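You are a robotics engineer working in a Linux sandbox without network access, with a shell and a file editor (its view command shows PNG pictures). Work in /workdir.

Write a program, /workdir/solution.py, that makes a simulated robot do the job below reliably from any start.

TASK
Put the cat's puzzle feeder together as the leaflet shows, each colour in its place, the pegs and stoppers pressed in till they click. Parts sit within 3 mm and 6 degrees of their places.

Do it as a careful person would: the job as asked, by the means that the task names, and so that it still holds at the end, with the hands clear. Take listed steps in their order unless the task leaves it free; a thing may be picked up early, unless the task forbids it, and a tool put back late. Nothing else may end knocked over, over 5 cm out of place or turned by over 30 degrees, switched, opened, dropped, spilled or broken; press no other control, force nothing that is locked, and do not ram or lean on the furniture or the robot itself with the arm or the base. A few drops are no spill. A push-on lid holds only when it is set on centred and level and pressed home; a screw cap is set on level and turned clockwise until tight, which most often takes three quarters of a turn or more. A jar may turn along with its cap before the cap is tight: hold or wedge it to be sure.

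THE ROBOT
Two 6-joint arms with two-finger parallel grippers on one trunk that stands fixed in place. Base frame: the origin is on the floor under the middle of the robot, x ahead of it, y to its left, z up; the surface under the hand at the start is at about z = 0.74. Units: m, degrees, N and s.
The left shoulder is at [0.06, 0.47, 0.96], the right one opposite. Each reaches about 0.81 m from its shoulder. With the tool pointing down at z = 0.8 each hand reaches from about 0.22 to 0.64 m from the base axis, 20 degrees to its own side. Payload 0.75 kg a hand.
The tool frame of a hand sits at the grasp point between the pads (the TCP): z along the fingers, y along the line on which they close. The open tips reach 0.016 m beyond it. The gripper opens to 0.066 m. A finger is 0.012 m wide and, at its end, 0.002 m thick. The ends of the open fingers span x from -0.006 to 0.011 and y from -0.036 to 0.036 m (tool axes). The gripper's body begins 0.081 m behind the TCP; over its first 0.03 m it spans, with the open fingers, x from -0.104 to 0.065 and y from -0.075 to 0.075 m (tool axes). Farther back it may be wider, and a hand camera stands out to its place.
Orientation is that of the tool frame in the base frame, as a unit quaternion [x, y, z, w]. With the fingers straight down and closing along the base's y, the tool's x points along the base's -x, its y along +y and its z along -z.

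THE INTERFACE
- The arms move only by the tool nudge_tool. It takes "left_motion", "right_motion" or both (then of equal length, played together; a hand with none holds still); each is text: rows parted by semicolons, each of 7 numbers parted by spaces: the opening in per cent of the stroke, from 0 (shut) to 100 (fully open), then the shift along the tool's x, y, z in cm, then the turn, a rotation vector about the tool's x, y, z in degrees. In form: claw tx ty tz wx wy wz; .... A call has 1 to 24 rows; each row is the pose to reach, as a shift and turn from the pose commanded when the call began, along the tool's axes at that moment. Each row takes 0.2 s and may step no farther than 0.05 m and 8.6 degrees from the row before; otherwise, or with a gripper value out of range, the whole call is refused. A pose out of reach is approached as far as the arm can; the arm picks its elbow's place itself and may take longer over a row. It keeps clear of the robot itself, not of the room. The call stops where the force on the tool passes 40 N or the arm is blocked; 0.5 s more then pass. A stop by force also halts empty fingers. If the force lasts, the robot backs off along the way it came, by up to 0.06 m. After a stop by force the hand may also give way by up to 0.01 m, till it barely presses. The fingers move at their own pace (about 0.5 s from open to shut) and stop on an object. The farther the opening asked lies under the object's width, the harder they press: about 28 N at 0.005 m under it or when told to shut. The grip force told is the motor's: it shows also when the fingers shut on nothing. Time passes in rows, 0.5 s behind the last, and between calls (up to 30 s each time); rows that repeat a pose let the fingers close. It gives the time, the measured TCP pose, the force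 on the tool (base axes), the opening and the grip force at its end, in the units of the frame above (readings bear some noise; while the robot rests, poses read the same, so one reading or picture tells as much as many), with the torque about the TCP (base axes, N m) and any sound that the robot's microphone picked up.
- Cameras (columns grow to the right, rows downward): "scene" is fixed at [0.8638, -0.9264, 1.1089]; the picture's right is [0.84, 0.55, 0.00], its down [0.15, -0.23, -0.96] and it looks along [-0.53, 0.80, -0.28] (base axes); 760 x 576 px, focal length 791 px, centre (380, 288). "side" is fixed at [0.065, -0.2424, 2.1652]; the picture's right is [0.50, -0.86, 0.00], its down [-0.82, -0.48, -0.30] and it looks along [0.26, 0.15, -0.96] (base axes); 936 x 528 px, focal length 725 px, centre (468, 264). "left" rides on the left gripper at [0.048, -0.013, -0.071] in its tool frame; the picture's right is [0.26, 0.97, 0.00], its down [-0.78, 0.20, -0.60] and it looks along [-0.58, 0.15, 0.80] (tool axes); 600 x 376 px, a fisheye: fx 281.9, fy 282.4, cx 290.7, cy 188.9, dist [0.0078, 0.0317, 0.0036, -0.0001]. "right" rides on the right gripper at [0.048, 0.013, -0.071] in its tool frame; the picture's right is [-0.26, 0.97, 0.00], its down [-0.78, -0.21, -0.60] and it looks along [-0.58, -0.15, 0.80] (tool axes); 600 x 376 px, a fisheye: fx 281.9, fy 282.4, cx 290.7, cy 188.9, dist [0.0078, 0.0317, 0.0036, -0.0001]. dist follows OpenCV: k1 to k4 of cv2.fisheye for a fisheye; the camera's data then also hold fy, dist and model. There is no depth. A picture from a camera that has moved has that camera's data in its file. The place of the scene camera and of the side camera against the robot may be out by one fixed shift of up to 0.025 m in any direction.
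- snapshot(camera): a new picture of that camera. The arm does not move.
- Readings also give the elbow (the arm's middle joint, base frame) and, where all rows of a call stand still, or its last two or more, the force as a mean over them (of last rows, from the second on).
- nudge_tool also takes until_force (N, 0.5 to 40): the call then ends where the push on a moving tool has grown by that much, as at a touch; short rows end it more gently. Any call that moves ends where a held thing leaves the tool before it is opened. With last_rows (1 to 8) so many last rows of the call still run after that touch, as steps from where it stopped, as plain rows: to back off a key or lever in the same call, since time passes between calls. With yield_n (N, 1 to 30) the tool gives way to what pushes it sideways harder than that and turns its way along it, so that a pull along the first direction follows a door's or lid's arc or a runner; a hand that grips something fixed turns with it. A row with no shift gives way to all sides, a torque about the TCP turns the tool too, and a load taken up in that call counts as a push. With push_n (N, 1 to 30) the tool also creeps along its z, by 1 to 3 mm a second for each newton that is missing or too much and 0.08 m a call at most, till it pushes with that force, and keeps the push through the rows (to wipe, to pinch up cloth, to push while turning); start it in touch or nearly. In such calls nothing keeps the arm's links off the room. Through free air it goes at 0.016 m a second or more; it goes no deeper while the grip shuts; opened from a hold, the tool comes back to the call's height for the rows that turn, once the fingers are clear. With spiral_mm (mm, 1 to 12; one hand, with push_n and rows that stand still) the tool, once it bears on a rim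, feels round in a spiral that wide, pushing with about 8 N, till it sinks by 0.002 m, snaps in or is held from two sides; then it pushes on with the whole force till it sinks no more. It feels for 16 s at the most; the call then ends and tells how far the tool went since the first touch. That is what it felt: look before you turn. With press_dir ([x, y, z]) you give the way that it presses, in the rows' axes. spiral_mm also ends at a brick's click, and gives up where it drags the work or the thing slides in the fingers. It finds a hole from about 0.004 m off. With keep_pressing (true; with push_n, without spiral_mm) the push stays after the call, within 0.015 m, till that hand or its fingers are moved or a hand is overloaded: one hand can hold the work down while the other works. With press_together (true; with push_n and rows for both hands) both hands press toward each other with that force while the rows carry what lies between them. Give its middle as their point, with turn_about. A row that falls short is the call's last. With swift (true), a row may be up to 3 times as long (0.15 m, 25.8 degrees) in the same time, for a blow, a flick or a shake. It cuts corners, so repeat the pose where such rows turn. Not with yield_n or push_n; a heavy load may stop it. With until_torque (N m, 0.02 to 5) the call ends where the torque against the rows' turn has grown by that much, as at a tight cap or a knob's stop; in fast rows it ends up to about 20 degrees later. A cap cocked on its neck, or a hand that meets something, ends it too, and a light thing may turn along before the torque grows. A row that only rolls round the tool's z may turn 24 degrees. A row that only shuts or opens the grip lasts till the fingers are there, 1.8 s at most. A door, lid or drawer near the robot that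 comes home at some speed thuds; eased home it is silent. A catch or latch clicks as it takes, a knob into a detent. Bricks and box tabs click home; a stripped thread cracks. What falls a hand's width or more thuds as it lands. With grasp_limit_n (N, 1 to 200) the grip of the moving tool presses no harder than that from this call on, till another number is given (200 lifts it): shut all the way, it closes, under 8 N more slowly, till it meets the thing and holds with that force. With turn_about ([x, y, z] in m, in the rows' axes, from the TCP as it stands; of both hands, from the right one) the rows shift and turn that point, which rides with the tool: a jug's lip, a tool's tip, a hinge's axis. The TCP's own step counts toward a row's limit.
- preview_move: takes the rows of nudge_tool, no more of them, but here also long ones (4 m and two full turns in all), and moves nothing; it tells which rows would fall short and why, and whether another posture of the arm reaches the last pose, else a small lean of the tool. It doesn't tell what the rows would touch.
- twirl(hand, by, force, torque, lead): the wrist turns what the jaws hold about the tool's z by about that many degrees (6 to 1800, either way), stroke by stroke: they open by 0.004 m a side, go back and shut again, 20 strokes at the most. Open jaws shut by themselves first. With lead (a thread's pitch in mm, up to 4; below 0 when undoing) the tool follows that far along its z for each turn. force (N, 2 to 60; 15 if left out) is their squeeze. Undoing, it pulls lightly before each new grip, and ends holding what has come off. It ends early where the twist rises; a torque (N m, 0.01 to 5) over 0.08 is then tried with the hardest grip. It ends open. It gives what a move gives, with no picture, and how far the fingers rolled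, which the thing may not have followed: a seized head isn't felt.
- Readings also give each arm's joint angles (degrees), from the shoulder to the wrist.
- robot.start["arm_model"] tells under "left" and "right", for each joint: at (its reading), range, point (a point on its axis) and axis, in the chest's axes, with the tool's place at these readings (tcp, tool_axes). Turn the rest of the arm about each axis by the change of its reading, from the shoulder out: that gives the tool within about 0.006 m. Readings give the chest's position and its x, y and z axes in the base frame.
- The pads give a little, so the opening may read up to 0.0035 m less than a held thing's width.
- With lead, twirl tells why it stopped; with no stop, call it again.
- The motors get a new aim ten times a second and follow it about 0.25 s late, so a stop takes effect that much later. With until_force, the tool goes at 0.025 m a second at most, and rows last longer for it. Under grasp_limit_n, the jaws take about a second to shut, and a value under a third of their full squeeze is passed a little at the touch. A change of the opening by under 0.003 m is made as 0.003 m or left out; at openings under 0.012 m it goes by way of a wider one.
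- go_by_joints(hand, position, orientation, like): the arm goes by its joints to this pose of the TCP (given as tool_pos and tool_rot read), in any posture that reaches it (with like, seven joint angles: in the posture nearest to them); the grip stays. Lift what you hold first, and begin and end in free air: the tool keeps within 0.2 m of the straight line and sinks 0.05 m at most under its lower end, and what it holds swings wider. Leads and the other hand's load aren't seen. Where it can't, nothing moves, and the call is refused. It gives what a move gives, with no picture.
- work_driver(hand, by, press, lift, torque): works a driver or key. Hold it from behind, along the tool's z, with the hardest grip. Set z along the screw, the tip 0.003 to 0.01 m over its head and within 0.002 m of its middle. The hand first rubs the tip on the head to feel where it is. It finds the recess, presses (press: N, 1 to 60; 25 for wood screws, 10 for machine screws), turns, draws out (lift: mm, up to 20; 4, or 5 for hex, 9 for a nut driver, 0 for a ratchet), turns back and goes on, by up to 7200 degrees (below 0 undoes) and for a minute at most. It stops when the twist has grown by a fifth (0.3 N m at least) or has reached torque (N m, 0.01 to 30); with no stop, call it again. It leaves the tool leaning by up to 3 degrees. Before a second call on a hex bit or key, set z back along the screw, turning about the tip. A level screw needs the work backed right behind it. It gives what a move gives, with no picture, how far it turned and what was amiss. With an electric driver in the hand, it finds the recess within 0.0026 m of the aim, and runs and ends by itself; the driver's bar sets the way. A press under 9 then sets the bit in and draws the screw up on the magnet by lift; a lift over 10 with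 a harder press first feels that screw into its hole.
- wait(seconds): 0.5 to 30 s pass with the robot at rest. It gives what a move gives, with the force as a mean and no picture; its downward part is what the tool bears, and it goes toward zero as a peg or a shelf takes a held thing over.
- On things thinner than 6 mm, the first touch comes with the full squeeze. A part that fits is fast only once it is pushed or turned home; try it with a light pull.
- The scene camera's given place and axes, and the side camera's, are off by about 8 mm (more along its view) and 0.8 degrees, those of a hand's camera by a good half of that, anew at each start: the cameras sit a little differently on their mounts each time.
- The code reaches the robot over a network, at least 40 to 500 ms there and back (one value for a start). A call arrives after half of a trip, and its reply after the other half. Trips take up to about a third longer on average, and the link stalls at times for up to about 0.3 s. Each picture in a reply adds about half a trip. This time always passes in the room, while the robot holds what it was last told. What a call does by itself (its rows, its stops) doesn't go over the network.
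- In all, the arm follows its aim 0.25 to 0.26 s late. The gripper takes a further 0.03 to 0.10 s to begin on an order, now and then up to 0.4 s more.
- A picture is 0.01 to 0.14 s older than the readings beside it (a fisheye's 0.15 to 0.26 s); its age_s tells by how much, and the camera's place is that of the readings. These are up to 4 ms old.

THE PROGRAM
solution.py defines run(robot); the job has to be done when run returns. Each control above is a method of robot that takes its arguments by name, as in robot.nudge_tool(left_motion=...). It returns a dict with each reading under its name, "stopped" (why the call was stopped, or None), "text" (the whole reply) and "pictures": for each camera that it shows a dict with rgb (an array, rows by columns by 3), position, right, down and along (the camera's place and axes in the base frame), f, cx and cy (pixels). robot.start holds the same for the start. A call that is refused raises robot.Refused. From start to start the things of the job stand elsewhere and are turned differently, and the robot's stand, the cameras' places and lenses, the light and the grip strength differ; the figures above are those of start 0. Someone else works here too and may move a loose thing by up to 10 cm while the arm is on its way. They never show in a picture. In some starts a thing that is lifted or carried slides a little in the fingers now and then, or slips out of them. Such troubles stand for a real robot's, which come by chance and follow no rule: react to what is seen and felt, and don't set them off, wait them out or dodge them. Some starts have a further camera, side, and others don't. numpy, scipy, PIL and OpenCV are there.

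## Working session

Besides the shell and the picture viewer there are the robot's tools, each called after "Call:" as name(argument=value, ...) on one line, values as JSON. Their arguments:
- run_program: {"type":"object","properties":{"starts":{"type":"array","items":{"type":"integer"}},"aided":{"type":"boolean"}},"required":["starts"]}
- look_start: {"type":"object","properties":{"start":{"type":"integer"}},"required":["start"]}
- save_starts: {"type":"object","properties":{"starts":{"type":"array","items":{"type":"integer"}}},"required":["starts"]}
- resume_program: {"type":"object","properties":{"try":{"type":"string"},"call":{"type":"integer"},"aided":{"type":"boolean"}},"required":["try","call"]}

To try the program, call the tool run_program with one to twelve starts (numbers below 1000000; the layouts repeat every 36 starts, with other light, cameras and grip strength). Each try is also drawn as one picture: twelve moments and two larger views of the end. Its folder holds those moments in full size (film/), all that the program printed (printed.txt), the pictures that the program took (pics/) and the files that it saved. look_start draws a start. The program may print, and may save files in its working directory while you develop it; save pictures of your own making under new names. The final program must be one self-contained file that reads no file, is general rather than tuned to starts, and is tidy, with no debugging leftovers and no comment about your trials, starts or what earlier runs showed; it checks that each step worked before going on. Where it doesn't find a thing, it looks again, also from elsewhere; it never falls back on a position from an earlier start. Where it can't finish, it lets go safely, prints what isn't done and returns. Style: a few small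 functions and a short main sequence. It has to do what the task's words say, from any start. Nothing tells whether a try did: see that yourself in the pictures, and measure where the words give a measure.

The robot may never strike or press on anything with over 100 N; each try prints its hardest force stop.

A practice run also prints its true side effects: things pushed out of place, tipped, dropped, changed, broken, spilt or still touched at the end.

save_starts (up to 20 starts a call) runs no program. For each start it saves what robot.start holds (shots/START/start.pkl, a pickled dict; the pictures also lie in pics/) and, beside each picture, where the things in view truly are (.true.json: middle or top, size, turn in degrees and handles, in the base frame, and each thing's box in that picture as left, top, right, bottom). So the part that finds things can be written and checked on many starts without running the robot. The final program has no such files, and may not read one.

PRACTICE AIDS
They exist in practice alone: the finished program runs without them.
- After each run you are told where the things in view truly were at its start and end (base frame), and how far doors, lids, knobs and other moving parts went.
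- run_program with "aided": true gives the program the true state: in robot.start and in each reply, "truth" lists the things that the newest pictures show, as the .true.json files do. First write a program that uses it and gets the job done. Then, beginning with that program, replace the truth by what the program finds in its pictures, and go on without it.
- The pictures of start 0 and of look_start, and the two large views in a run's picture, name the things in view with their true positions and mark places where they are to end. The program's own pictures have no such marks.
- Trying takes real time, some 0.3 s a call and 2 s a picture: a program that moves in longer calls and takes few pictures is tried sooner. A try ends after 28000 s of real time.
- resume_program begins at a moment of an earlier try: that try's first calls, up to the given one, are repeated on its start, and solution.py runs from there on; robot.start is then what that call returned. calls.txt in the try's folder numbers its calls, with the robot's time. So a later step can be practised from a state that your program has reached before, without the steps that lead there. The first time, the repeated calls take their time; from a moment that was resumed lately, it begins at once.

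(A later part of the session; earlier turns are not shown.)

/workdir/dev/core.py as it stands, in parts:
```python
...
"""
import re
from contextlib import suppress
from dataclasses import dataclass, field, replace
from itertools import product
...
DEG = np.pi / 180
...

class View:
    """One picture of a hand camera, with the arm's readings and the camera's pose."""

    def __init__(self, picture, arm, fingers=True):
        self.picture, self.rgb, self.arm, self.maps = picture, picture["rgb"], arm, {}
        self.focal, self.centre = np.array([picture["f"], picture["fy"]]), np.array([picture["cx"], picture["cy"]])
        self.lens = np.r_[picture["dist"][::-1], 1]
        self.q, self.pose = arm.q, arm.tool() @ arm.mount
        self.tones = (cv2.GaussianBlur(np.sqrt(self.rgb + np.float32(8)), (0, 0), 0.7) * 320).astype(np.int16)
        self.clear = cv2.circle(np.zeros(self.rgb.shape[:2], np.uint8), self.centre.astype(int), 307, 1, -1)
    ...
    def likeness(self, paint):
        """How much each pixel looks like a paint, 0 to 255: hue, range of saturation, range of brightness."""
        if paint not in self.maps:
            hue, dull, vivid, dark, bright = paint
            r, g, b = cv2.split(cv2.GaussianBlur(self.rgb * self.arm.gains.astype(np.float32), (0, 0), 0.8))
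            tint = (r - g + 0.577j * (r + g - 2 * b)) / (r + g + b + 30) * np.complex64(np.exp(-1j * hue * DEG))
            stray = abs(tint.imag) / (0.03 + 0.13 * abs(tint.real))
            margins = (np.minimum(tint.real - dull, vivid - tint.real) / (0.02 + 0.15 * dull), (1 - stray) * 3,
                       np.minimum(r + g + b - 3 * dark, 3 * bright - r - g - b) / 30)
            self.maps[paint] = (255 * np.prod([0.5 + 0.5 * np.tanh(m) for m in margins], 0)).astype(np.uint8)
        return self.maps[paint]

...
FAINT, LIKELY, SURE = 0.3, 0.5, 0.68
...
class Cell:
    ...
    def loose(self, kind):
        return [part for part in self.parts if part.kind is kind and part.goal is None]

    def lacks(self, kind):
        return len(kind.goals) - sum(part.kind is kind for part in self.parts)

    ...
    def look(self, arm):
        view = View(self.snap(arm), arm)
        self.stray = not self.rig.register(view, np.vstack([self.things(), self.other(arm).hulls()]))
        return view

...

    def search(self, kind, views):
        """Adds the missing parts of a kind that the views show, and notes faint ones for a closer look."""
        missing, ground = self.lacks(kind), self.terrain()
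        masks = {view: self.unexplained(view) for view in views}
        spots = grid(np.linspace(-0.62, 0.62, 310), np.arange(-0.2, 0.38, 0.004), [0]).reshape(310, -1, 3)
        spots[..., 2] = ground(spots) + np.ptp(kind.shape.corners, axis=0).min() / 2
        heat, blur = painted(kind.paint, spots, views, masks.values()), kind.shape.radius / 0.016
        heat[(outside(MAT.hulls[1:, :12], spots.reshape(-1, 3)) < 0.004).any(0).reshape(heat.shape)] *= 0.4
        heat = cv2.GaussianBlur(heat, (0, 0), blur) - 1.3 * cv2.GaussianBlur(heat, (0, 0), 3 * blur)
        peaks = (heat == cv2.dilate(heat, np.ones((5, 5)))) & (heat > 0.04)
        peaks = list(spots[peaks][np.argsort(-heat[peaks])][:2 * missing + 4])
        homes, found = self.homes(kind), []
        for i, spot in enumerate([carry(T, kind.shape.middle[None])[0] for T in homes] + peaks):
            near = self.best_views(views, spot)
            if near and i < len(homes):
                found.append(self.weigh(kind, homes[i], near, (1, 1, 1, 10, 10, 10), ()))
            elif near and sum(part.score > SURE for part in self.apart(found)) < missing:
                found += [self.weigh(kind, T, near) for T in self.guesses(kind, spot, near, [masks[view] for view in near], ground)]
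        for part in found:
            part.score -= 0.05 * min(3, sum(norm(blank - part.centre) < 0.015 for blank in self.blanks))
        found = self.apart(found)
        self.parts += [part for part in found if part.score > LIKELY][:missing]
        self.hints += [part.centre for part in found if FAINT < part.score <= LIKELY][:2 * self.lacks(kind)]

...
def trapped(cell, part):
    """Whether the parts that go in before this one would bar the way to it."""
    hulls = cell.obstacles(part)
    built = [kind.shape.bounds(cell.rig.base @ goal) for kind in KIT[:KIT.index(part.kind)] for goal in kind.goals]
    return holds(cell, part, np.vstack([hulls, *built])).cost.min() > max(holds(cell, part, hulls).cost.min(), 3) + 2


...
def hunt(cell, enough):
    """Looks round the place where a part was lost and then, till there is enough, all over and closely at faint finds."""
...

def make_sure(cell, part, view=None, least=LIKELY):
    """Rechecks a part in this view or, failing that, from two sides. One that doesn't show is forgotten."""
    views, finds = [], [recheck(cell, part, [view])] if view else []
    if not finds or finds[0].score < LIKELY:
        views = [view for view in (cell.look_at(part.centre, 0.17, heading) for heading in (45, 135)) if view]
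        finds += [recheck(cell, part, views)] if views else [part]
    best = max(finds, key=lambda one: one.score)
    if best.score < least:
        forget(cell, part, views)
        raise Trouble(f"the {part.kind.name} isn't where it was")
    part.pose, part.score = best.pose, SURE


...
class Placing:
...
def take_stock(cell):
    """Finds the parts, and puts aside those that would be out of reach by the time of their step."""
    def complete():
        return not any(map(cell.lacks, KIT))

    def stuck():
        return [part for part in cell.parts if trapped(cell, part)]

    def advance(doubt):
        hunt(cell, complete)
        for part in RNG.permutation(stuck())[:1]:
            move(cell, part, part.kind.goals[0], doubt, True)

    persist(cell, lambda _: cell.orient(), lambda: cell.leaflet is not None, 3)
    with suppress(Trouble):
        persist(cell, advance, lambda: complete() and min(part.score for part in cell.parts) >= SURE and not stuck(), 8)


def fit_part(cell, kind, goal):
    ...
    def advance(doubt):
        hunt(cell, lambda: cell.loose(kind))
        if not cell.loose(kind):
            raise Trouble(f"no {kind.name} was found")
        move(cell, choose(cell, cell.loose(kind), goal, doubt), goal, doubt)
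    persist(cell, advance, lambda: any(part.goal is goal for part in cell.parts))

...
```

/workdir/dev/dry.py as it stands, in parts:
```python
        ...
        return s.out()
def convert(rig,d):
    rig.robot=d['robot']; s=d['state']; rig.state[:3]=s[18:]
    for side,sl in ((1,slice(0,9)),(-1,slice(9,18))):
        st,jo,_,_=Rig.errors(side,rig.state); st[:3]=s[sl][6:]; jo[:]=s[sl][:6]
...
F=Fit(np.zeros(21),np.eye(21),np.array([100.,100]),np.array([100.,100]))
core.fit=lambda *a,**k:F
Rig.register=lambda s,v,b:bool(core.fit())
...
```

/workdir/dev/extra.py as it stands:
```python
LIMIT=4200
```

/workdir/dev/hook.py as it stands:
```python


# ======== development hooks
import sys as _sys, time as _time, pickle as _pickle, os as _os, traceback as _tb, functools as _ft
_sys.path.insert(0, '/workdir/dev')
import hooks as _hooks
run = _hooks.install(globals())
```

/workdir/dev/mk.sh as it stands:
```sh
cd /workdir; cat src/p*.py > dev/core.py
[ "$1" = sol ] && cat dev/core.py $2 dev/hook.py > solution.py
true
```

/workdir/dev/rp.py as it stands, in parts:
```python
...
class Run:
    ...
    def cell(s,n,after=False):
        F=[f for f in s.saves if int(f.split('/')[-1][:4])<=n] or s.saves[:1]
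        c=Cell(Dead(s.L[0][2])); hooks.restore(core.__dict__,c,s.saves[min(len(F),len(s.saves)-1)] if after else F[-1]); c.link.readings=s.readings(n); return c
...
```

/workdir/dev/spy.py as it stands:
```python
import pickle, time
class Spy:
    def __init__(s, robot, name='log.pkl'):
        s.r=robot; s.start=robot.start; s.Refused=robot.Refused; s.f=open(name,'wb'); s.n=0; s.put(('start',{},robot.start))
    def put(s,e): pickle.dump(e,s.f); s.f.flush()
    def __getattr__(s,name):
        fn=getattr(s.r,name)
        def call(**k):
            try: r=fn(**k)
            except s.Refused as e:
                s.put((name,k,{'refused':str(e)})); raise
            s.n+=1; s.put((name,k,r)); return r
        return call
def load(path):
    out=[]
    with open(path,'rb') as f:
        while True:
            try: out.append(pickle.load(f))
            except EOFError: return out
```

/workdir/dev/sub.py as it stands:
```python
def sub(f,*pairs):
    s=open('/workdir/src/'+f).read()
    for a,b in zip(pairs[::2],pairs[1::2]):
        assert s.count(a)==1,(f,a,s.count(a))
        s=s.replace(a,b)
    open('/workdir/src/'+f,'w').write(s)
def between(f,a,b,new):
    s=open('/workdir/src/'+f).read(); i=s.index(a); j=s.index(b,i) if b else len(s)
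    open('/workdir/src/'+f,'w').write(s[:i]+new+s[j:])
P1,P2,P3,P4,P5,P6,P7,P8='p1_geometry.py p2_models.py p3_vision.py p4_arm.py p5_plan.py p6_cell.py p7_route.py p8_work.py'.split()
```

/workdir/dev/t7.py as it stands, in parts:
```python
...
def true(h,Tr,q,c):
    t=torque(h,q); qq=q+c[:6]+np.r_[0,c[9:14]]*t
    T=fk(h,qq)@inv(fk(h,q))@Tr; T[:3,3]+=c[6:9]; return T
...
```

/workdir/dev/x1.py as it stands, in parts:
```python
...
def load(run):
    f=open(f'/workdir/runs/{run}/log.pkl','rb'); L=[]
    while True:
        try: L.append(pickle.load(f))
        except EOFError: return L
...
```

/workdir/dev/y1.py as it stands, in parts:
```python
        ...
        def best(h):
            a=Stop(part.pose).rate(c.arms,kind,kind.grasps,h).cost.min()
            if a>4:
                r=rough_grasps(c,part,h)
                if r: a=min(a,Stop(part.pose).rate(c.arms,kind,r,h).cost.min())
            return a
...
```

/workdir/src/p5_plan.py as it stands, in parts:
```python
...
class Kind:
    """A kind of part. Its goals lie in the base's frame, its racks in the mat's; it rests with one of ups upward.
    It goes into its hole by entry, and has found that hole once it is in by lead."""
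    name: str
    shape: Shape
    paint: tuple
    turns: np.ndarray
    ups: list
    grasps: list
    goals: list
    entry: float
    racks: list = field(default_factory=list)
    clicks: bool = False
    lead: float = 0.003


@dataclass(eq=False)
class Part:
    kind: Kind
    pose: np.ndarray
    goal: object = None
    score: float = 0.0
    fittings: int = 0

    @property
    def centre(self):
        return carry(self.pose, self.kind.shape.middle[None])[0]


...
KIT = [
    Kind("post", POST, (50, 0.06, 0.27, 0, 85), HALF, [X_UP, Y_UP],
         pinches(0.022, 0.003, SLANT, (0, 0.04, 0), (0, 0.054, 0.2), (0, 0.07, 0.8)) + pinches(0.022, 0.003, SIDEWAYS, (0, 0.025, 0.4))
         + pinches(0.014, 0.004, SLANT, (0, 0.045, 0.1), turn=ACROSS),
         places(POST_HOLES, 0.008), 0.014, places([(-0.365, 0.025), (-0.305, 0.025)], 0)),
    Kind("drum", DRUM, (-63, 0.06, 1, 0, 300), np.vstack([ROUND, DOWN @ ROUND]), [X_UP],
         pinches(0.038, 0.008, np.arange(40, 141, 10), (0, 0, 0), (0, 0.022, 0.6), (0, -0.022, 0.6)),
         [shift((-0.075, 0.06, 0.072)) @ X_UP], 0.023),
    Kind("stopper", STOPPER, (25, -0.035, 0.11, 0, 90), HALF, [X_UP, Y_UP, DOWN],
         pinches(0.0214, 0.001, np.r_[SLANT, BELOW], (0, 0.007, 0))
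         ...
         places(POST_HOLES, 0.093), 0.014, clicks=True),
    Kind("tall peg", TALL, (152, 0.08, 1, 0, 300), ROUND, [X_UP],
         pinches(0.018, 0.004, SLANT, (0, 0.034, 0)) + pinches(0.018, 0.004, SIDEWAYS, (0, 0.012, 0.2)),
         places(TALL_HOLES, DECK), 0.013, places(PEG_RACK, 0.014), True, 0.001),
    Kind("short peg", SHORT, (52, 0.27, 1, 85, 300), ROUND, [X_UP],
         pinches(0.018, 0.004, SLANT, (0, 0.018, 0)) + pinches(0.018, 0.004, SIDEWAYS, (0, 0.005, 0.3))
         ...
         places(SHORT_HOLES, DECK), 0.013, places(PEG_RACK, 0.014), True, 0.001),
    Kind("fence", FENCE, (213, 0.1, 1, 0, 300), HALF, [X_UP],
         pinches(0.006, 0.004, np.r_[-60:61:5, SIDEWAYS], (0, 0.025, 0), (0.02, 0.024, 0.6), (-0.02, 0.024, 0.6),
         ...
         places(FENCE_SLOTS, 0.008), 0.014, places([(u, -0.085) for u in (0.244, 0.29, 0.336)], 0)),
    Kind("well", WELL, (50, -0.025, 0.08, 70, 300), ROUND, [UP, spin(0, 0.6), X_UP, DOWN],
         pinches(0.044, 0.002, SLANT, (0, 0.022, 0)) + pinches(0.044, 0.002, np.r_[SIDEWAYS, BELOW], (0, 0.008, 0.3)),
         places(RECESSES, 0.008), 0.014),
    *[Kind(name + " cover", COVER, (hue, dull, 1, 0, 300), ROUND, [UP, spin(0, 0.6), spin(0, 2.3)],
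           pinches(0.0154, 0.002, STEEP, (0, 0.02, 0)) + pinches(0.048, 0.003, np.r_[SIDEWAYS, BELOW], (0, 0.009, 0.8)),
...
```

```bash
cd /workdir/dev; cat > e.py <<'E'
from sub import *
sub(P1,"import re\nfrom contextlib","import re\nfrom collections import namedtuple\nfrom contextlib")
sub(P3,'''class View:
''','''Paint = namedtuple("Paint", "hue dull vivid dark bright shade", defaults=(1, 0, 300, 9))


class View:
''',
'''        """How much each pixel looks like a paint, 0 to 255: hue, range of saturation, range of brightness."""''',
'''        """How much each pixel looks like a paint, 0 to 255: by hue, saturation, brightness and brightness against what is round it."""''',
'''            hue, dull, vivid, dark, bright = paint
''','''            hue, dull, vivid, dark, bright, shade = paint
''',
'''            tint = (r - g + 0.577j * (r + g - 2 * b)) / (r + g + b + 30) * np.complex64(np.exp(-1j * hue * DEG))
''','''            light = r + g + b
            tint = (r - g + 0.577j * (r + g - 2 * b)) / (light + 30) * np.complex64(np.exp(-1j * hue * DEG))
''',
'''                       np.minimum(r + g + b - 3 * dark, 3 * bright - r - g - b) / 30)''',
'''                       np.minimum(light - 3 * dark, 3 * bright - light) / 30, (shade - light / (cv2.blur(light, (61, 61)) + 1)) / 0.06)''')
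sub(P5,"paint: tuple","paint: Paint",
"(50, 0.06, 0.27, 0, 85)","Paint(50, 0.06, 0.27, bright=85)",
"(-63, 0.06, 1, 0, 300)","Paint(-63, 0.06)",
"(25, -0.035, 0.11, 0, 90)","Paint(25, -0.035, 0.11, bright=90, shade=0.85)",
"(152, 0.08, 1, 0, 300)","Paint(152, 0.08)",
"(52, 0.27, 1, 85, 300)","Paint(52, 0.27, dark=85)",
"(213, 0.1, 1, 0, 300)","Paint(213, 0.1)",
"(50, -0.025, 0.08, 70, 300)","Paint(50, -0.025, 0.08, dark=70)",
"(hue, dull, 1, 0, 300)","Paint(hue, dull)")
sub(P6,'''    def search(self, kind, views):
        """Adds the missing parts of a kind that the views show, and notes faint ones for a closer look."""''',
'''    def search(self, kind, views, least=LIKELY):
        """Adds the missing parts of a kind that the views show at least so well, and notes fainter ones for a closer look."""''',
"[:2 * missing + 4])","[:14])",
'''        self.parts += [part for part in found if part.score > LIKELY][:missing]
        self.hints += [part.centre for part in found if FAINT < part.score <= LIKELY][:2 * self.lacks(kind)]''',
'''        self.parts += [replace(part, least=least) for part in found if part.score > least][:missing]
        self.hints += [part.centre for part in found if FAINT < part.score <= least][:2 * self.lacks(kind)]''')
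sub(P5,'''class Part:
    kind: Kind''','''class Part:
    """A part that was found. It counts as seen with a score of least or more."""
    kind: Kind''','''    fittings: int = 0
''','''    least: float = 0.0
    fittings: int = 0
''')
sub(P8,"def make_sure(cell, part, view=None, least=LIKELY):","def make_sure(cell, part, view=None, least=LIKELY):",
"    if best.score < least:","    if best.score < min(least, part.least):",
'''    def complete():
        return not any(map(cell.lacks, KIT))

    def stuck():
        return [part for part in cell.parts if trapped(cell, part)]

    def advance(doubt):
        hunt(cell, complete)
''','''    def stuck():
        return [part for part in cell.parts if trapped(cell, part)]

    def settled():
        return cell.parts and cell.lost_at is None and min(part.score for part in cell.parts) >= SURE and not stuck()

    def advance(doubt):
        hunt(cell, lambda: cell.parts and doubt > 0.5 or not any(map(cell.lacks, KIT)))
''',"lambda: complete() and min(part.score for part in cell.parts) >= SURE and not stuck(), 8)","settled, 8)",
'''        hunt(cell, lambda: cell.loose(kind))
        if not cell.loose(kind):
''','''        hunt(cell, lambda: cell.loose(kind))
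        if not cell.loose(kind):
            cell.search(kind, cell.views, FAINT + 0.05)
        if not cell.loose(kind):
''')
E
python e.py; sed -i 's/least: float = 0.0/least: float = 1.0/' ../src/p5_plan.py; sh mk.sh; python - <<'E'
import json,glob,numpy as np
P=[]
for f in glob.glob('/workdir/shots/*/pics/*scene*.true.json')+glob.glob('/workdir/shots/*/*scene*.true.json'):
    d=json.load(open(f)); 
    if not P: print(str(d)[:600])
    P.append(d)
print(len(P))
E
```

```text
{'time_s': 0.0, 'things': [{'name': 'puzzle feeder base', 'centre': [0.456, 0.028, 0.763], 'size': [0.32, 0.2, 0.022], 'yaw': -89.0, 'tilt': 0, 'foot_top_z': [0.752, 0.774], 'box': [225, 272, 471, 389]}, {'name': 'wavy fence', 'centre': [0.373, -0.217, 0.771], 'size': [0.006, 0.07, 0.039], 'yaw': -89.0, 'tilt': 0, 'foot_top_z': [0.752, 0.791], 'box': [454, 256, 501, 281]}, {'name': 'wavy fence', 'centre': [0.374, -0.263, 0.771], 'size': [0.006, 0.07, 0.039], 'yaw': -89.0, 'tilt': 0, 'foot_top_z': [0.752, 0.791], 'box': [463, 249, 508, 272]}, {'name': 'wavy fence', 'centre': [0.374, -0.309, 0.7
36
```

```bash
cd /workdir/dev; export OMP_NUM_THREADS=1 OPENBLAS_NUM_THREADS=1; sed -i 's/^def convert/def convert/' dry.py; (for n in 006_start37 006_start41 006_start56 007_start100; do echo $n; python dry.py $n; grep -E "HOOK|TROUBLE" /tmp/dry/$n/trace.txt | head -5; done) > o1.txt 2>&1 & (for n in 006_start51 006_start58 006_start64 006_start71; do echo $n; python dry.py $n; grep -E "HOOK|TROUBLE" /tmp/dry/$n/trace.txt | head -5; done) > o2.txt 2>&1; wait; cat o1.txt o2.txt
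```

```text
006_start37
po po dr st st ta ta ta sh sh sh fe fe fe we we we re ye bl ok | calls 778 troubles 0 real 50 cpu 50
  14 HOOK rip
  17 HOOK rip
  20 HOOK rip
  40 HOOK rip
  42 HOOK rip
006_start41
/workdir/dev/hooks.py:48: RuntimeWarning: invalid value encountered in arccos
  def lean(T): return '%.0f'%(np.degrees(np.arccos(-T[2,2]))*(1 if T[2,0]<0 else -1))
po po dr st st ta ta ta sh sh sh fe fe fe we we we re ye bl ok | calls 806 troubles 0 real 68 cpu 67
  14 HOOK rip
  16 HOOK rip
  19 HOOK rip
  39 HOOK rip
  41 HOOK rip
006_start56
po po dr st st ta ta ta sh sh sh fe fe fe we we we re ye bl ok | calls 729 troubles 0 real 62 cpu 62
  14 HOOK rip
  16 HOOK rip
  19 HOOK rip
  40 HOOK rip
  43 HOOK rip
007_start100
po po dr st st ta ta ta sh sh sh fe fe fe we we we re ye bl ok | calls 780 troubles 0 real 48 cpu 48
  14 HOOK rip
  17 HOOK rip
  37 HOOK rip
  39 HOOK rip
  42 HOOK rip
006_start51
po po dr st st ta ta ta sh sh sh fe fe fe we we we re ye bl ok | calls 868 troubles 0 real 70 cpu 69
  14 HOOK rip
  16 HOOK rip
  19 HOOK rip
  40 HOOK rip
  43 HOOK rip
006_start58
po po dr st st ta ta ta sh sh sh fe fe fe we we we re ye bl REDO st sh | calls 710 troubles 0 real 63 cpu 61
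  14 HOOK rip
  16 HOOK rip
  19 HOOK rip
  40 HOOK rip
  42 HOOK rip
006_start64
po po dr st st ta ta ta sh sh sh fe fe fe we we we re ye bl REDO we | calls 765 troubles 0 real 52 cpu 52
  14 HOOK rip
  17 HOOK rip
  37 HOOK rip
  39 HOOK rip
  42 HOOK rip
006_start71
Stopped: it didn't stay in place. Not done: stopper, tall peg, short peg, fence, well, red cover, yellow cover, blue cover
po po dr | calls 885 troubles 1 real 30 cpu 30
  14 HOOK rip
  17 HOOK rip
  20 HOOK rip
  41 HOOK rip
  44 HOOK rip
```

```bash
cd /workdir/dev; sed -i 's/^core.fit=lambda \*a,\*\*k:F/core.fit=lambda *a,**k:replace(F)/' dry.py; grep -vE "^ +[0-9]+ +at |HOOK|^  File|^    |^Index|^Value|^$" /tmp/dry/006_start71/trace.txt | cut -c1-190 | sed -n 1,60p
```

```text
   4 ===== post [-135.   60.    8.]
   4 plan post [-364.    24.8   42.3] up [-0.  0.  1.] left w22 o38 lean -55 c0.2 doubt 0.0 (False,)
   7   recheck 0.90 [0. 0.]
  12   closed w21.0 miss [-0.  0.  0. -0.  0. -0.]
  14   place GOAL [-14.9 133.6   8. ] cost 2.0 rest 0.0 lean -55 q [ 49.  66.  43. -61.  45. -99.]
  28   let_go w21.0
  31   recheck 0.90 [0. 0.]
  31 DONE post 27
  31 ===== post [-15.  60.   8.]
  31 plan post [-304.3   24.4   42.8] up [ 0. -0.  1.] left w22 o38 lean -20 c0.0 doubt 0.0 (False,)
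  34   recheck 0.90 [0. 0.]
  39   closed w21.0 miss [-0.  0.  0. -0. -0. -0.]
  41   place GOAL [-16.7  13.6   8. ] cost 0.3 rest 0.0 lean -20 q [  50.   55.   51.  -20.   62. -125.]
  55   let_go w21.0
  58   recheck 0.90 [0. 0.]
  58 DONE post 27
  58 ===== drum [-75.  60.  72.]
  58 plan drum [-268.   134.8   20.3] up [ 1. -0.  0.] left w38 o54 lean 32 c0.0 doubt 0.0 (False,)
  60   recheck 0.90 [0. 0.]
  65   closed w37.0 miss [ 0. -0.  0.  0.  0. -0.]
  67   place GOAL [-15.8  73.6  72. ] cost 1.3 rest 0.0 lean 33 q [ 44.  53.  56. -18.  42.  56.]
  80   let_go w37.0
  83   recheck 0.90 [0. 0.]
  83 DONE drum 25
  83 ===== stopper [-135.   60.   93.]
  83 plan stopper [-320.8 -133.7    8. ] up [ 1.  0. -0.] left w21 o37 lean -36 c0.0 doubt 0.0 (False,)
  85   recheck 0.90 [0. 0.]
  90   closed w20.4 miss [-0.  0.  0. -0.  0. -0.]
  92   place GOAL [-14.9 133.6  93. ] cost 5.0 rest 0.0 lean 55 q [ 49.  62.  42. -57.  48.  76.]
 105   let_go w20.4
 108   recheck 0.90 [0. 0.]
 108   push_home
 123 plan stopper [-14.9 133.6  92. ] up [ 0. -0.  1.] left w21 o37 lean 50 c0.0 doubt 0.0 (False,)
 125   recheck 0.90 [0. 0.]
 130   closed w20.4 miss [ 0.  0.  0. -0.  0.  0.]
 132   place GOAL [-14.9 133.6  93. ] cost 4.1 rest 0.0 lean 50 q [ 48.  64.  35. -47.  52.  66.]
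 145   let_go w20.4
 148   recheck 0.90 [0. 0.]
 148   push_home
 163 plan stopper [-14.9 133.6  92. ] up [ 0. -0.  1.] left w21 o37 lean 50 c0.0 doubt 0.0 (False,)
 165   recheck 0.90 [0. 0.]
 170   closed w20.4 miss [ 0.  0.  0. -0.  0.  0.]
 172   place GOAL [-14.9 133.6  93. ] cost 4.1 rest 0.0 lean 50 q [ 48.  64.  35. -47.  52.  66.]
 185   let_go w20.4
 188   recheck 0.90 [0. 0.]
 188   push_home
 203 plan stopper [-14.9 133.6  92. ] up [ 0. -0.  1.] left w21 o37 lean 50 c0.0 doubt 0.0 (False,)
 205   recheck 0.90 [0. 0.]
 210   closed w20.4 miss [ 0.  0.  0. -0.  0.  0.]
 212   place GOAL [-14.9 133.6  93. ] cost 4.1 rest 0.0 lean 50 q [ 48.  64.  35. -47.  52.  66.]
 225   let_go w20.4
 228   recheck 0.90 [0. 0.]
 228   push_home
 243 plan stopper [-14.9 133.6  92. ] up [ 0. -0.  1.] left w21 o37 lean 50 c0.0 doubt 0.0 (False,)
 245   recheck 0.90 [0. 0.]
 250   closed w20.4 miss [ 0.  0.  0. -0.  0.  0.]
 252   place GOAL [-14.9 133.6  93. ] cost 4.1 rest 0.0 lean 50 q [ 48.  64.  35. -47.  52.  66.]
 265   let_go w20.4
 268   recheck 0.90 [0. 0.]
 268   push_home
```

```bash
cd /workdir; echo "LIMIT=3600" > dev/extra.py; sh dev/mk.sh sol dev/extra.py; rm -rf dev/src019; cp -r src dev/src019; rm -f /tmp/stop; python -c "import solution"; df -h /workdir | tail -1; free -m
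```

```text
/dev/vda        252G  8.0G   74G  10% /
               total        used        free      shared  buff/cache   available
Mem:            3984         398        3044          13         803        3585
Swap:              0           0           0
```

Call:
run_program(starts=[292,294,295,297,298,299,300,301,302,305])

```text
start 292: the program ran to its end; ended at 1082 s after 796 calls; force stops 0; side effects: none; picture: runs/019_start292/film.png
truly, at the start (base frame, m): puzzle feeder base middle [0.463, -0.021, 0.763], turned -88.0 degrees; wavy fence middle [0.385, -0.268, 0.771], turned -88.0 degrees; wavy fence middle [0.386, -0.314, 0.771], turned -88.0 degrees; wavy fence middle [0.387, -0.36, 0.771], turned -88.0 degrees; treat well middle [0.386, 0.355, 0.767], turned 73.0 degrees; treat well middle [0.489, 0.242, 0.767], turned -178.0 degrees; treat well middle [0.327, 0.19, 0.767], turned -88.0 degrees; knob cover middle [0.308, 0.311, 0.766], turned -170.0 degrees; knob cover middle [0.402, 0.192, 0.766], turned -88.0 degrees; knob cover middle [0.522, 0.416, 0.76], turned -82.0 degrees; forked post middle [0.478, 0.344, 0.794], turned -88.0 degrees; forked post middle [0.479, 0.284, 0.794], turned -88.0 degrees; treat drum middle [0.554, 0.291, 0.777], turned -88.0 degrees; tall peg middle [0.509, -0.211, 0.761], turned 91.0 degrees; short peg middle [0.366, -0.391, 0.761], turned 113.0 degrees; tall peg middle [0.305, -0.366, 0.761], turned -1.0 degrees
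truly, at the end (base frame, m): puzzle feeder base middle [0.463, -0.021, 0.763], turned -88.0 degrees; wavy fence middle [0.412, -0.079, 0.779], turned 92.0 degrees; wavy fence middle [0.414, -0.155, 0.779], turned -88.0 degrees; wavy fence middle [0.413, -0.116, 0.779], turned -88.0 degrees; treat well middle [0.406, 0.102, 0.775], turned -2.0 degrees; treat well middle [0.408, -0.019, 0.775], turned -173.0 degrees; treat well middle [0.408, 0.042, 0.775], turned 31.0 degrees; knob cover middle [0.406, 0.102, 0.797], turned -69.0 degrees; knob cover middle [0.407, 0.043, 0.797], turned 72.0 degrees; knob cover middle [0.408, -0.019, 0.797], turned 95.0 degrees; forked post middle [0.523, -0.005, 0.802], turned -89.0 degrees; forked post middle [0.519, 0.115, 0.802], turned -88.0 degrees; treat drum middle [0.521, 0.055, 0.824], turned -89.0 degrees; tall peg middle [0.489, -0.11, 0.793], turned 133.0 degrees; short peg middle [0.49, -0.154, 0.783], turned 37.0 degrees; tall peg middle [0.534, -0.064, 0.793], turned -92.0 degrees
po po dr st st ta ta ta sh sh sh fe fe fe we we we re ye bl ok | calls 796 troubles 3 real 1951 cpu 106

start 294: the program ran to its end; ended at 1100 s after 801 calls; force stops 0; side effects: none; picture: runs/019_start294/film.png
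truly, at the start (base frame, m): puzzle feeder base middle [0.489, -0.011, 0.763], turned -90.0 degrees; wavy fence middle [0.404, -0.255, 0.771], turned -90.0 degrees; wavy fence middle [0.405, -0.301, 0.771], turned -90.0 degrees; wavy fence middle [0.405, -0.347, 0.771], turned -90.0 degrees; treat well middle [0.385, 0.4, 0.767], turned -30.0 degrees; treat well middle [0.624, 0.229, 0.767], turned 112.0 degrees; treat well middle [0.347, -0.035, 0.767], turned 159.0 degrees; knob cover middle [0.42, 0.294, 0.766], turned 87.0 degrees; knob cover middle [0.416, 0.211, 0.766], turned -76.0 degrees; knob cover middle [0.528, 0.425, 0.76], turned -83.0 degrees; forked post middle [0.513, 0.354, 0.794], turned -90.0 degrees; forked post middle [0.513, 0.294, 0.794], turned -90.0 degrees; treat drum middle [0.632, 0.288, 0.77], turned -173.0 degrees; tall peg middle [0.536, -0.422, 0.761], turned 50.0 degrees; short peg middle [0.572, -0.213, 0.761], turned 93.0 degrees; tall peg middle [0.512, -0.207, 0.761], turned -58.0 degrees
truly, at the end (base frame, m): puzzle feeder base middle [0.489, -0.011, 0.763], turned -90.0 degrees; wavy fence middle [0.437, -0.143, 0.779], turned 90.0 degrees; wavy fence middle [0.437, -0.105, 0.779], turned 90.0 degrees; wavy fence middle [0.437, -0.067, 0.779], turned 90.0 degrees; treat well middle [0.435, 0.052, 0.775], turned 70.0 degrees; treat well middle [0.434, 0.114, 0.775], turned 14.0 degrees; treat well middle [0.435, -0.008, 0.775], turned 87.0 degrees; knob cover middle [0.435, 0.114, 0.797], turned -126.0 degrees; knob cover middle [0.435, 0.053, 0.797], turned 97.0 degrees; knob cover middle [0.434, -0.008, 0.797], turned 105.0 degrees; forked post middle [0.549, 0.004, 0.802], turned -90.0 degrees; forked post middle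 [0.548, 0.124, 0.802], turned -89.0 degrees; treat drum middle [0.549, 0.064, 0.824], turned 90.0 degrees; tall peg middle [0.559, -0.056, 0.794], turned -133.0 degrees; short peg middle [0.513, -0.144, 0.783], turned -101.0 degrees; tall peg middle [0.513, -0.1, 0.794], turned 131.0 degrees
po po dr st st ta ta ta sh sh sh fe fe fe we we we re ye bl ok | calls 801 troubles 0 real 1913 cpu 73

start 295: the program ran to its end; ended at 1165 s after 736 calls; force stops 0; side effects: none; picture: runs/019_start295/film.png
truly, at the start (base frame, m): puzzle feeder base middle [0.463, -0.037, 0.763], turned -91.0 degrees; wavy fence middle [0.374, -0.28, 0.771], turned -91.0 degrees; wavy fence middle [0.373, -0.326, 0.771], turned -91.0 degrees; wavy fence middle [0.372, -0.372, 0.771], turned -91.0 degrees; treat well middle [0.341, 0.34, 0.767], turned -91.0 degrees; treat well middle [0.339, 0.26, 0.767], turned -91.0 degrees; treat well middle [0.316, 0.169, 0.767], turned -77.0 degrees; knob cover middle [0.414, 0.259, 0.766], turned -91.0 degrees; knob cover middle [0.385, 0.191, 0.766], turned 100.0 degrees; knob cover middle [0.622, 0.246, 0.761], turned -81.0 degrees; forked post middle [0.495, 0.327, 0.794], turned -91.0 degrees; forked post middle [0.494, 0.267, 0.794], turned -91.0 degrees; treat drum middle [0.576, 0.366, 0.771], turned -50.0 degrees; tall peg middle [0.423, -0.437, 0.761], turned -3.0 degrees; short peg middle [0.594, -0.157, 0.761], turned 55.0 degrees; tall peg middle [0.401, -0.537, 0.749], turned 127.0 degrees
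truly, at the end (base frame, m): puzzle feeder base middle [0.463, -0.038, 0.763], turned -91.0 degrees; wavy fence middle [0.41, -0.092, 0.779], turned 89.0 degrees; wavy fence middle [0.408, -0.168, 0.779], turned -91.0 degrees; wavy fence middle [0.409, -0.13, 0.779], turned 89.0 degrees; treat well middle [0.412, 0.089, 0.775], turned 33.0 degrees; treat well middle [0.41, -0.033, 0.775], turned 23.0 degrees; treat well middle [0.41, 0.028, 0.775], turned 18.0 degrees; knob cover middle [0.411, 0.089, 0.797], turned 73.0 degrees; knob cover middle [0.409, 0.029, 0.797], turned -110.0 degrees; knob cover middle [0.41, -0.033, 0.797], turned -108.0 degrees; forked post middle [0.524, -0.024, 0.802], turned -92.0 degrees; forked post middle [0.526, 0.096, 0.802], turned -91.0 degrees; treat drum middle [0.525, 0.035, 0.824], turned -91.0 degrees; tall peg middle [0.532, -0.084, 0.794], turned -104.0 degrees; short peg middle [0.486, -0.083, 0.782], turned 90.0 degrees; tall peg middle [0.53, -0.172, 0.794], turned 10.0 degrees
po po dr st st ta ta ta sh sh sh fe fe fe we we we re ye bl ok | calls 736 troubles 0 real 1914 cpu 74

start 297: the program ran to its end; ended at 1052 s after 747 calls; force stops 0; side effects: none; picture: runs/019_start297/film.png
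truly, at the start (base frame, m): puzzle feeder base middle [0.449, 0.019, 0.763], turned -92.0 degrees; wavy fence middle [0.356, -0.222, 0.771], turned -92.0 degrees; wavy fence middle [0.355, -0.268, 0.771], turned -92.0 degrees; wavy fence middle [0.353, -0.314, 0.771], turned -92.0 degrees; treat well middle [0.338, 0.456, 0.762], turned -115.0 degrees; treat well middle [0.321, 0.309, 0.767], turned 114.0 degrees; treat well middle [0.398, 0.227, 0.767], turned 158.0 degrees; knob cover middle [0.403, 0.316, 0.766], turned -92.0 degrees; knob cover middle [0.3, 0.101, 0.766], turned -81.0 degrees; knob cover middle [0.406, 0.396, 0.766], turned -92.0 degrees; forked post middle [0.485, 0.383, 0.794], turned -92.0 degrees; forked post middle [0.484, 0.323, 0.794], turned -92.0 degrees; treat drum middle [0.559, 0.326, 0.777], turned -92.0 degrees; tall peg middle [0.283, -0.089, 0.761], turned -33.0 degrees; short peg middle [0.563, -0.292, 0.761], turned -175.0 degrees; tall peg middle [0.492, -0.18, 0.761], turned 85.0 degrees
truly, at the end (base frame, m): puzzle feeder base middle [0.449, 0.019, 0.763], turned -92.0 degrees; wavy fence middle [0.394, -0.073, 0.779], turned 88.0 degrees; wavy fence middle [0.392, -0.111, 0.779], turned -92.0 degrees; wavy fence middle [0.394, -0.035, 0.779], turned 88.0 degrees; treat well middle [0.399, 0.146, 0.775], turned -135.0 degrees; treat well middle [0.396, 0.085, 0.775], turned -142.0 degrees; treat well middle [0.395, 0.024, 0.775], turned -22.0 degrees; knob cover middle [0.398, 0.146, 0.797], turned 27.0 degrees; knob cover middle [0.395, 0.085, 0.797], turned 19.0 degrees; knob cover middle [0.395, 0.024, 0.797], turned 1.0 degrees; forked post middle [0.509, 0.032, 0.802], turned -92.0 degrees; forked post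 middle [0.513, 0.152, 0.802], turned 88.0 degrees; treat drum middle [0.51, 0.092, 0.824], turned -92.0 degrees; tall peg middle [0.514, -0.116, 0.794], turned -100.0 degrees; short peg middle [0.468, -0.115, 0.783], turned -82.0 degrees; tall peg middle [0.47, -0.071, 0.794], turned 155.0 degrees
po po dr st st ta ta ta sh sh sh fe fe fe we we we re ye bl ok | calls 747 troubles 0 real 1847 cpu 87

start 298: the program ran to its end; ended at 1194 s after 773 calls; force stops 0; side effects: none; picture: runs/019_start298/film.png
truly, at the start (base frame, m): puzzle feeder base middle [0.465, -0.101, 0.763], turned -91.0 degrees; wavy fence middle [0.378, -0.344, 0.771], turned -91.0 degrees; wavy fence middle [0.377, -0.39, 0.771], turned -91.0 degrees; wavy fence middle [0.377, -0.436, 0.771], turned -91.0 degrees; treat well middle [0.322, 0.276, 0.767], turned -53.0 degrees; treat well middle [0.336, 0.185, 0.767], turned -36.0 degrees; treat well middle [0.313, 0.022, 0.767], turned 19.0 degrees; knob cover middle [0.413, 0.195, 0.766], turned -91.0 degrees; knob cover middle [0.432, 0.269, 0.766], turned 92.0 degrees; knob cover middle [0.508, 0.156, 0.766], turned 64.0 degrees; forked post middle [0.493, 0.264, 0.794], turned -91.0 degrees; forked post middle [0.493, 0.204, 0.794], turned -91.0 degrees; treat drum middle [0.562, 0.288, 0.773], turned 98.0 degrees; tall peg middle [0.397, -0.293, 0.761], turned 99.0 degrees; short peg middle [0.313, -0.317, 0.761], turned 117.0 degrees; tall peg middle [0.588, -0.142, 0.761], turned -175.0 degrees
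truly, at the end (base frame, m): puzzle feeder base middle [0.465, -0.101, 0.763], turned -91.0 degrees; wavy fence middle [0.412, -0.195, 0.779], turned -91.0 degrees; wavy fence middle [0.412, -0.233, 0.779], turned -91.0 degrees; wavy fence middle [0.412, -0.156, 0.779], turned -91.0 degrees; treat well middle [0.411, -0.098, 0.775], turned 35.0 degrees; treat well middle [0.411, 0.025, 0.775], turned 81.0 degrees; treat well middle [0.412, -0.037, 0.775], turned -5.0 degrees; knob cover middle [0.412, 0.025, 0.797], turned 89.0 degrees; knob cover middle [0.412, -0.037, 0.797], turned -79.0 degrees; knob cover middle [0.411, -0.098, 0.797], turned 67.0 degrees; forked post middle [0.526, 0.034, 0.802], turned -91.0 degrees; forked post middle [0.525, -0.087, 0.802], turned -90.0 degrees; treat drum middle [0.526, -0.028, 0.824], turned 89.0 degrees; tall peg middle [0.534, -0.235, 0.794], turned -125.0 degrees; short peg middle [0.488, -0.234, 0.782], turned -34.0 degrees; tall peg middle [0.488, -0.19, 0.793], turned 138.0 degrees
po po dr st st ta ta ta sh sh sh fe fe fe we we we re ye bl ok | calls 773 troubles 1 real 2012 cpu 68

start 299: the program ran to its end; ended at 973 s after 748 calls; force stops 0; side effects: none; picture: runs/019_start299/film.png
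truly, at the start (base frame, m): puzzle feeder base middle [0.405, -0.11, 0.763], turned -90.0 degrees; wavy fence middle [0.32, -0.354, 0.771], turned -90.0 degrees; wavy fence middle [0.32, -0.4, 0.771], turned -90.0 degrees; wavy fence middle [0.32, -0.446, 0.771], turned -90.0 degrees; treat well middle [0.34, 0.27, 0.767], turned 109.0 degrees; treat well middle [0.267, 0.16, 0.767], turned 139.0 degrees; treat well middle [0.261, -0.069, 0.767], turned 23.0 degrees; knob cover middle [0.38, 0.115, 0.766], turned 49.0 degrees; knob cover middle [0.493, 0.194, 0.767], turned -92.0 degrees; knob cover middle [0.541, 0.132, 0.766], turned -179.0 degrees; forked post middle [0.43, 0.255, 0.794], turned -90.0 degrees; forked post middle [0.43, 0.195, 0.794], turned -90.0 degrees; treat drum middle [0.471, 0.306, 0.771], turned -166.0 degrees; tall peg middle [0.576, -0.128, 0.749], turned 177.0 degrees; short peg middle [0.543, -0.071, 0.761], turned -102.0 degrees; tall peg middle [0.527, -0.323, 0.761], turned -152.0 degrees
truly, at the end (base frame, m): puzzle feeder base middle [0.405, -0.11, 0.763], turned -90.0 degrees; wavy fence middle [0.353, -0.204, 0.779], turned -90.0 degrees; wavy fence middle [0.353, -0.242, 0.779], turned -90.0 degrees; wavy fence middle [0.353, -0.166, 0.779], turned -90.0 degrees; treat well middle [0.35, 0.015, 0.775], turned -136.0 degrees; treat well middle [0.351, -0.107, 0.775], turned -150.0 degrees; treat well middle [0.35, -0.045, 0.775], turned -37.0 degrees; knob cover middle [0.35, 0.016, 0.797], turned 113.0 degrees; knob cover middle [0.351, -0.045, 0.797], turned -96.0 degrees; knob cover middle [0.351, -0.108, 0.797], turned 165.0 degrees; forked post middle [0.465, -0.095, 0.802], turned -90.0 degrees; forked post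 middle [0.465, 0.025, 0.802], turned 90.0 degrees; treat drum middle [0.465, -0.036, 0.824], turned -90.0 degrees; tall peg middle [0.429, -0.199, 0.793], turned -61.0 degrees; short peg middle [0.475, -0.199, 0.783], turned -132.0 degrees; tall peg middle [0.475, -0.243, 0.793], turned -64.0 degrees
po po dr st st ta ta ta sh sh sh fe fe fe we we we re ye bl ok | calls 748 troubles 1 real 1823 cpu 89

start 300: the program ran to its end; ended at 969 s after 711 calls; force stops 0; side effects: none; picture: runs/019_start300/film.png
truly, at the start (base frame, m): puzzle feeder base middle [0.396, -0.117, 0.763], turned -90.0 degrees; wavy fence middle [0.31, -0.361, 0.771], turned -90.0 degrees; wavy fence middle [0.309, -0.407, 0.771], turned -90.0 degrees; wavy fence middle [0.309, -0.453, 0.771], turned -90.0 degrees; treat well middle [0.255, 0.297, 0.767], turned 173.0 degrees; treat well middle [0.267, 0.216, 0.767], turned 167.0 degrees; treat well middle [0.246, 0.044, 0.767], turned -90.0 degrees; knob cover middle [0.521, 0.296, 0.766], turned 101.0 degrees; knob cover middle [0.294, 0.109, 0.766], turned -19.0 degrees; knob cover middle [0.37, 0.082, 0.766], turned -93.0 degrees; forked post middle [0.424, 0.247, 0.794], turned -90.0 degrees; forked post middle [0.424, 0.187, 0.794], turned -90.0 degrees; treat drum middle [0.632, 0.141, 0.759], turned 87.0 degrees; tall peg middle [0.504, -0.317, 0.761], turned 49.0 degrees; short peg middle [0.312, -0.321, 0.761], turned 65.0 degrees; tall peg middle [0.519, -0.529, 0.761], turned 96.0 degrees
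truly, at the end (base frame, m): puzzle feeder base middle [0.396, -0.118, 0.763], turned -90.0 degrees; wavy fence middle [0.344, -0.211, 0.779], turned -91.0 degrees; wavy fence middle [0.343, -0.249, 0.779], turned -90.0 degrees; wavy fence middle [0.344, -0.173, 0.779], turned -90.0 degrees; treat well middle [0.343, -0.114, 0.775], turned -89.0 degrees; treat well middle [0.343, 0.008, 0.775], turned -149.0 degrees; treat well middle [0.343, -0.053, 0.775], turned 178.0 degrees; knob cover middle [0.344, 0.007, 0.797], turned -96.0 degrees; knob cover middle [0.343, -0.054, 0.797], turned 71.0 degrees; knob cover middle [0.342, -0.113, 0.797], turned -46.0 degrees; forked post middle [0.456, -0.103, 0.802], turned -90.0 degrees; forked post middle [0.457, 0.017, 0.802], turned 90.0 degrees; treat drum middle [0.457, -0.044, 0.824], turned 89.0 degrees; tall peg middle [0.42, -0.207, 0.794], turned 128.0 degrees; short peg middle [0.42, -0.163, 0.782], turned 137.0 degrees; tall peg middle [0.465, -0.251, 0.794], turned -64.0 degrees
po po dr st st ta ta ta sh sh sh fe fe fe we we we re ye bl ok | calls 711 troubles 0 real 1674 cpu 58

start 301: the program ran to its end; ended at 1120 s after 724 calls; force stops 0; side effects: none; picture: runs/019_start301/film.png
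truly, at the start (base frame, m): puzzle feeder base middle [0.459, -0.118, 0.763], turned -91.0 degrees; wavy fence middle [0.37, -0.361, 0.771], turned -91.0 degrees; wavy fence middle [0.369, -0.407, 0.771], turned -91.0 degrees; wavy fence middle [0.369, -0.453, 0.771], turned -91.0 degrees; treat well middle [0.335, 0.259, 0.767], turned -91.0 degrees; treat well middle [0.421, 0.09, 0.767], turned -54.0 degrees; treat well middle [0.332, 0.099, 0.767], turned -91.0 degrees; knob cover middle [0.555, 0.32, 0.759], turned 169.0 degrees; knob cover middle [0.401, 0.219, 0.766], turned 12.0 degrees; knob cover middle [0.462, 0.316, 0.761], turned 133.0 degrees; forked post middle [0.49, 0.246, 0.794], turned -91.0 degrees; forked post middle [0.489, 0.186, 0.794], turned -91.0 degrees; treat drum middle [0.599, 0.177, 0.771], turned -34.0 degrees; tall peg middle [0.492, -0.316, 0.761], turned 73.0 degrees; short peg middle [0.411, -0.524, 0.761], turned 173.0 degrees; tall peg middle [0.387, -0.329, 0.761], turned 97.0 degrees
truly, at the end (base frame, m): puzzle feeder base middle [0.459, -0.119, 0.763], turned -91.0 degrees; wavy fence middle [0.406, -0.212, 0.779], turned -91.0 degrees; wavy fence middle [0.405, -0.25, 0.779], turned -91.0 degrees; wavy fence middle [0.406, -0.173, 0.779], turned -91.0 degrees; treat well middle [0.406, -0.053, 0.775], turned 41.0 degrees; treat well middle [0.405, -0.114, 0.775], turned 2.0 degrees; treat well middle [0.407, 0.008, 0.775], turned 1.0 degrees; knob cover middle [0.408, 0.007, 0.797], turned -26.0 degrees; knob cover middle [0.406, -0.052, 0.797], turned -108.0 degrees; knob cover middle [0.405, -0.114, 0.797], turned 9.0 degrees; forked post middle [0.521, 0.016, 0.802], turned -91.0 degrees; forked post middle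 [0.519, -0.105, 0.802], turned -91.0 degrees; treat drum middle [0.52, -0.044, 0.824], turned -91.0 degrees; tall peg middle [0.527, -0.253, 0.793], turned -81.0 degrees; short peg middle [0.527, -0.209, 0.783], turned -140.0 degrees; tall peg middle [0.481, -0.208, 0.794], turned 121.0 degrees
po po dr st st ta ta ta sh sh sh fe fe fe we we we re ye bl ok | calls 723 troubles 1 real 1928 cpu 71

start 302: the program ran to its end; ended at 775 s after 392 calls; force stops 0; side effects: none; picture: runs/019_start302/film.png
truly, at the start (base frame, m): puzzle feeder base middle [0.44, -0.093, 0.763], turned -89.0 degrees; wavy fence middle [0.358, -0.338, 0.771], turned -89.0 degrees; wavy fence middle [0.358, -0.384, 0.771], turned -89.0 degrees; wavy fence middle [0.359, -0.43, 0.771], turned -89.0 degrees; treat well middle [0.306, 0.28, 0.767], turned -89.0 degrees; treat well middle [0.307, 0.2, 0.767], turned -89.0 degrees; treat well middle [0.307, 0.134, 0.767], turned -13.0 degrees; knob cover middle [0.382, 0.201, 0.766], turned -89.0 degrees; knob cover middle [0.382, 0.121, 0.766], turned -89.0 degrees; knob cover middle [0.405, 0.27, 0.766], turned 100.0 degrees; forked post middle [0.461, 0.272, 0.794], turned -89.0 degrees; forked post middle [0.461, 0.212, 0.794], turned -89.0 degrees; treat drum middle [0.568, 0.225, 0.772], turned -142.0 degrees; tall peg middle [0.345, -0.276, 0.761], turned 75.0 degrees; short peg middle [0.304, -0.14, 0.761], turned 26.0 degrees; tall peg middle [0.583, -0.373, 0.761], turned 120.0 degrees
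truly, at the end (base frame, m): puzzle feeder base middle [0.437, -0.091, 0.763], turned -88.0 degrees; wavy fence middle [0.358, -0.338, 0.771], turned -89.0 degrees; wavy fence middle [0.358, -0.384, 0.771], turned -89.0 degrees; wavy fence middle [0.359, -0.43, 0.771], turned -89.0 degrees; treat well middle [0.306, 0.28, 0.767], turned -89.0 degrees; treat well middle [0.307, 0.2, 0.767], turned -89.0 degrees; treat well middle [0.307, 0.134, 0.767], turned -13.0 degrees; knob cover middle [0.382, 0.201, 0.766], turned -89.0 degrees; knob cover middle [0.383, 0.121, 0.766], turned -89.0 degrees; knob cover middle [0.405, 0.269, 0.766], turned 100.0 degrees; forked post middle [0.492, 0.046, 0.802], turned -88.0 degrees; forked post middle [0.496, -0.075, 0.802], turned -88.0 degrees; treat drum middle [0.495, -0.013, 0.824], turned 92.0 degrees; tall peg middle [0.345, -0.276, 0.761], turned 75.0 degrees; short peg middle [0.304, -0.14, 0.761], turned 26.0 degrees; tall peg middle [0.583, -0.373, 0.761], turned 120.0 degrees
Stopped: no way to take the stopper. Not done: stopper, tall peg, short peg, fence, well, red cover, yellow cover, blue cover
po po dr st | calls 392 troubles 22 real 1289 cpu 71

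start 305: the program ran to its end; ended at 1068 s after 775 calls; force stops 0; side effects: none; picture: runs/019_start305/film.png
truly, at the start (base frame, m): puzzle feeder base middle [0.455, 0.04, 0.763], turned -90.0 degrees; wavy fence middle [0.37, -0.204, 0.771], turned -90.0 degrees; wavy fence middle [0.37, -0.25, 0.771], turned -90.0 degrees; wavy fence middle [0.37, -0.296, 0.771], turned -90.0 degrees; treat well middle [0.327, 0.472, 0.763], turned 50.0 degrees; treat well middle [0.325, 0.266, 0.767], turned 60.0 degrees; treat well middle [0.304, 0.087, 0.767], turned -20.0 degrees; knob cover middle [0.4, 0.335, 0.766], turned -90.0 degrees; knob cover middle [0.4, 0.255, 0.766], turned -90.0 degrees; knob cover middle [0.426, 0.42, 0.766], turned -91.0 degrees; forked post middle [0.48, 0.405, 0.794], turned -90.0 degrees; forked post middle [0.48, 0.345, 0.794], turned -90.0 degrees; treat drum middle [0.555, 0.35, 0.777], turned -90.0 degrees; tall peg middle [0.348, -0.372, 0.761], turned 62.0 degrees; short peg middle [0.405, -0.159, 0.761], turned -153.0 degrees; tall peg middle [0.638, -0.262, 0.749], turned -158.0 degrees
truly, at the end (base frame, m): puzzle feeder base middle [0.455, 0.04, 0.763], turned -90.0 degrees; wavy fence middle [0.403, -0.054, 0.779], turned 90.0 degrees; wavy fence middle [0.402, -0.092, 0.779], turned 90.0 degrees; wavy fence middle [0.402, -0.016, 0.779], turned 90.0 degrees; treat well middle [0.4, 0.165, 0.775], turned 27.0 degrees; treat well middle [0.4, 0.104, 0.775], turned 165.0 degrees; treat well middle [0.4, 0.043, 0.775], turned 67.0 degrees; knob cover middle [0.4, 0.165, 0.797], turned 1.0 degrees; knob cover middle [0.4, 0.105, 0.797], turned 56.0 degrees; knob cover middle [0.399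, 0.043, 0.797], turned -20.0 degrees; forked post middle [0.515, 0.175, 0.802], turned 90.0 degrees; forked post middle [0.515, 0.055, 0.802], turned 90.0 degrees; treat drum middle [0.515, 0.114, 0.824], turned 90.0 degrees; tall peg middle [0.524, -0.005, 0.793], turned -78.0 degrees; short peg middle [0.478, -0.005, 0.783], turned -146.0 degrees; tall peg middle [0.478, -0.049, 0.794], turned 101.0 degrees
po po dr st st ta ta ta sh sh sh fe fe fe we we we re ye bl ok | calls 775 troubles 1 real 1860 cpu 77
```

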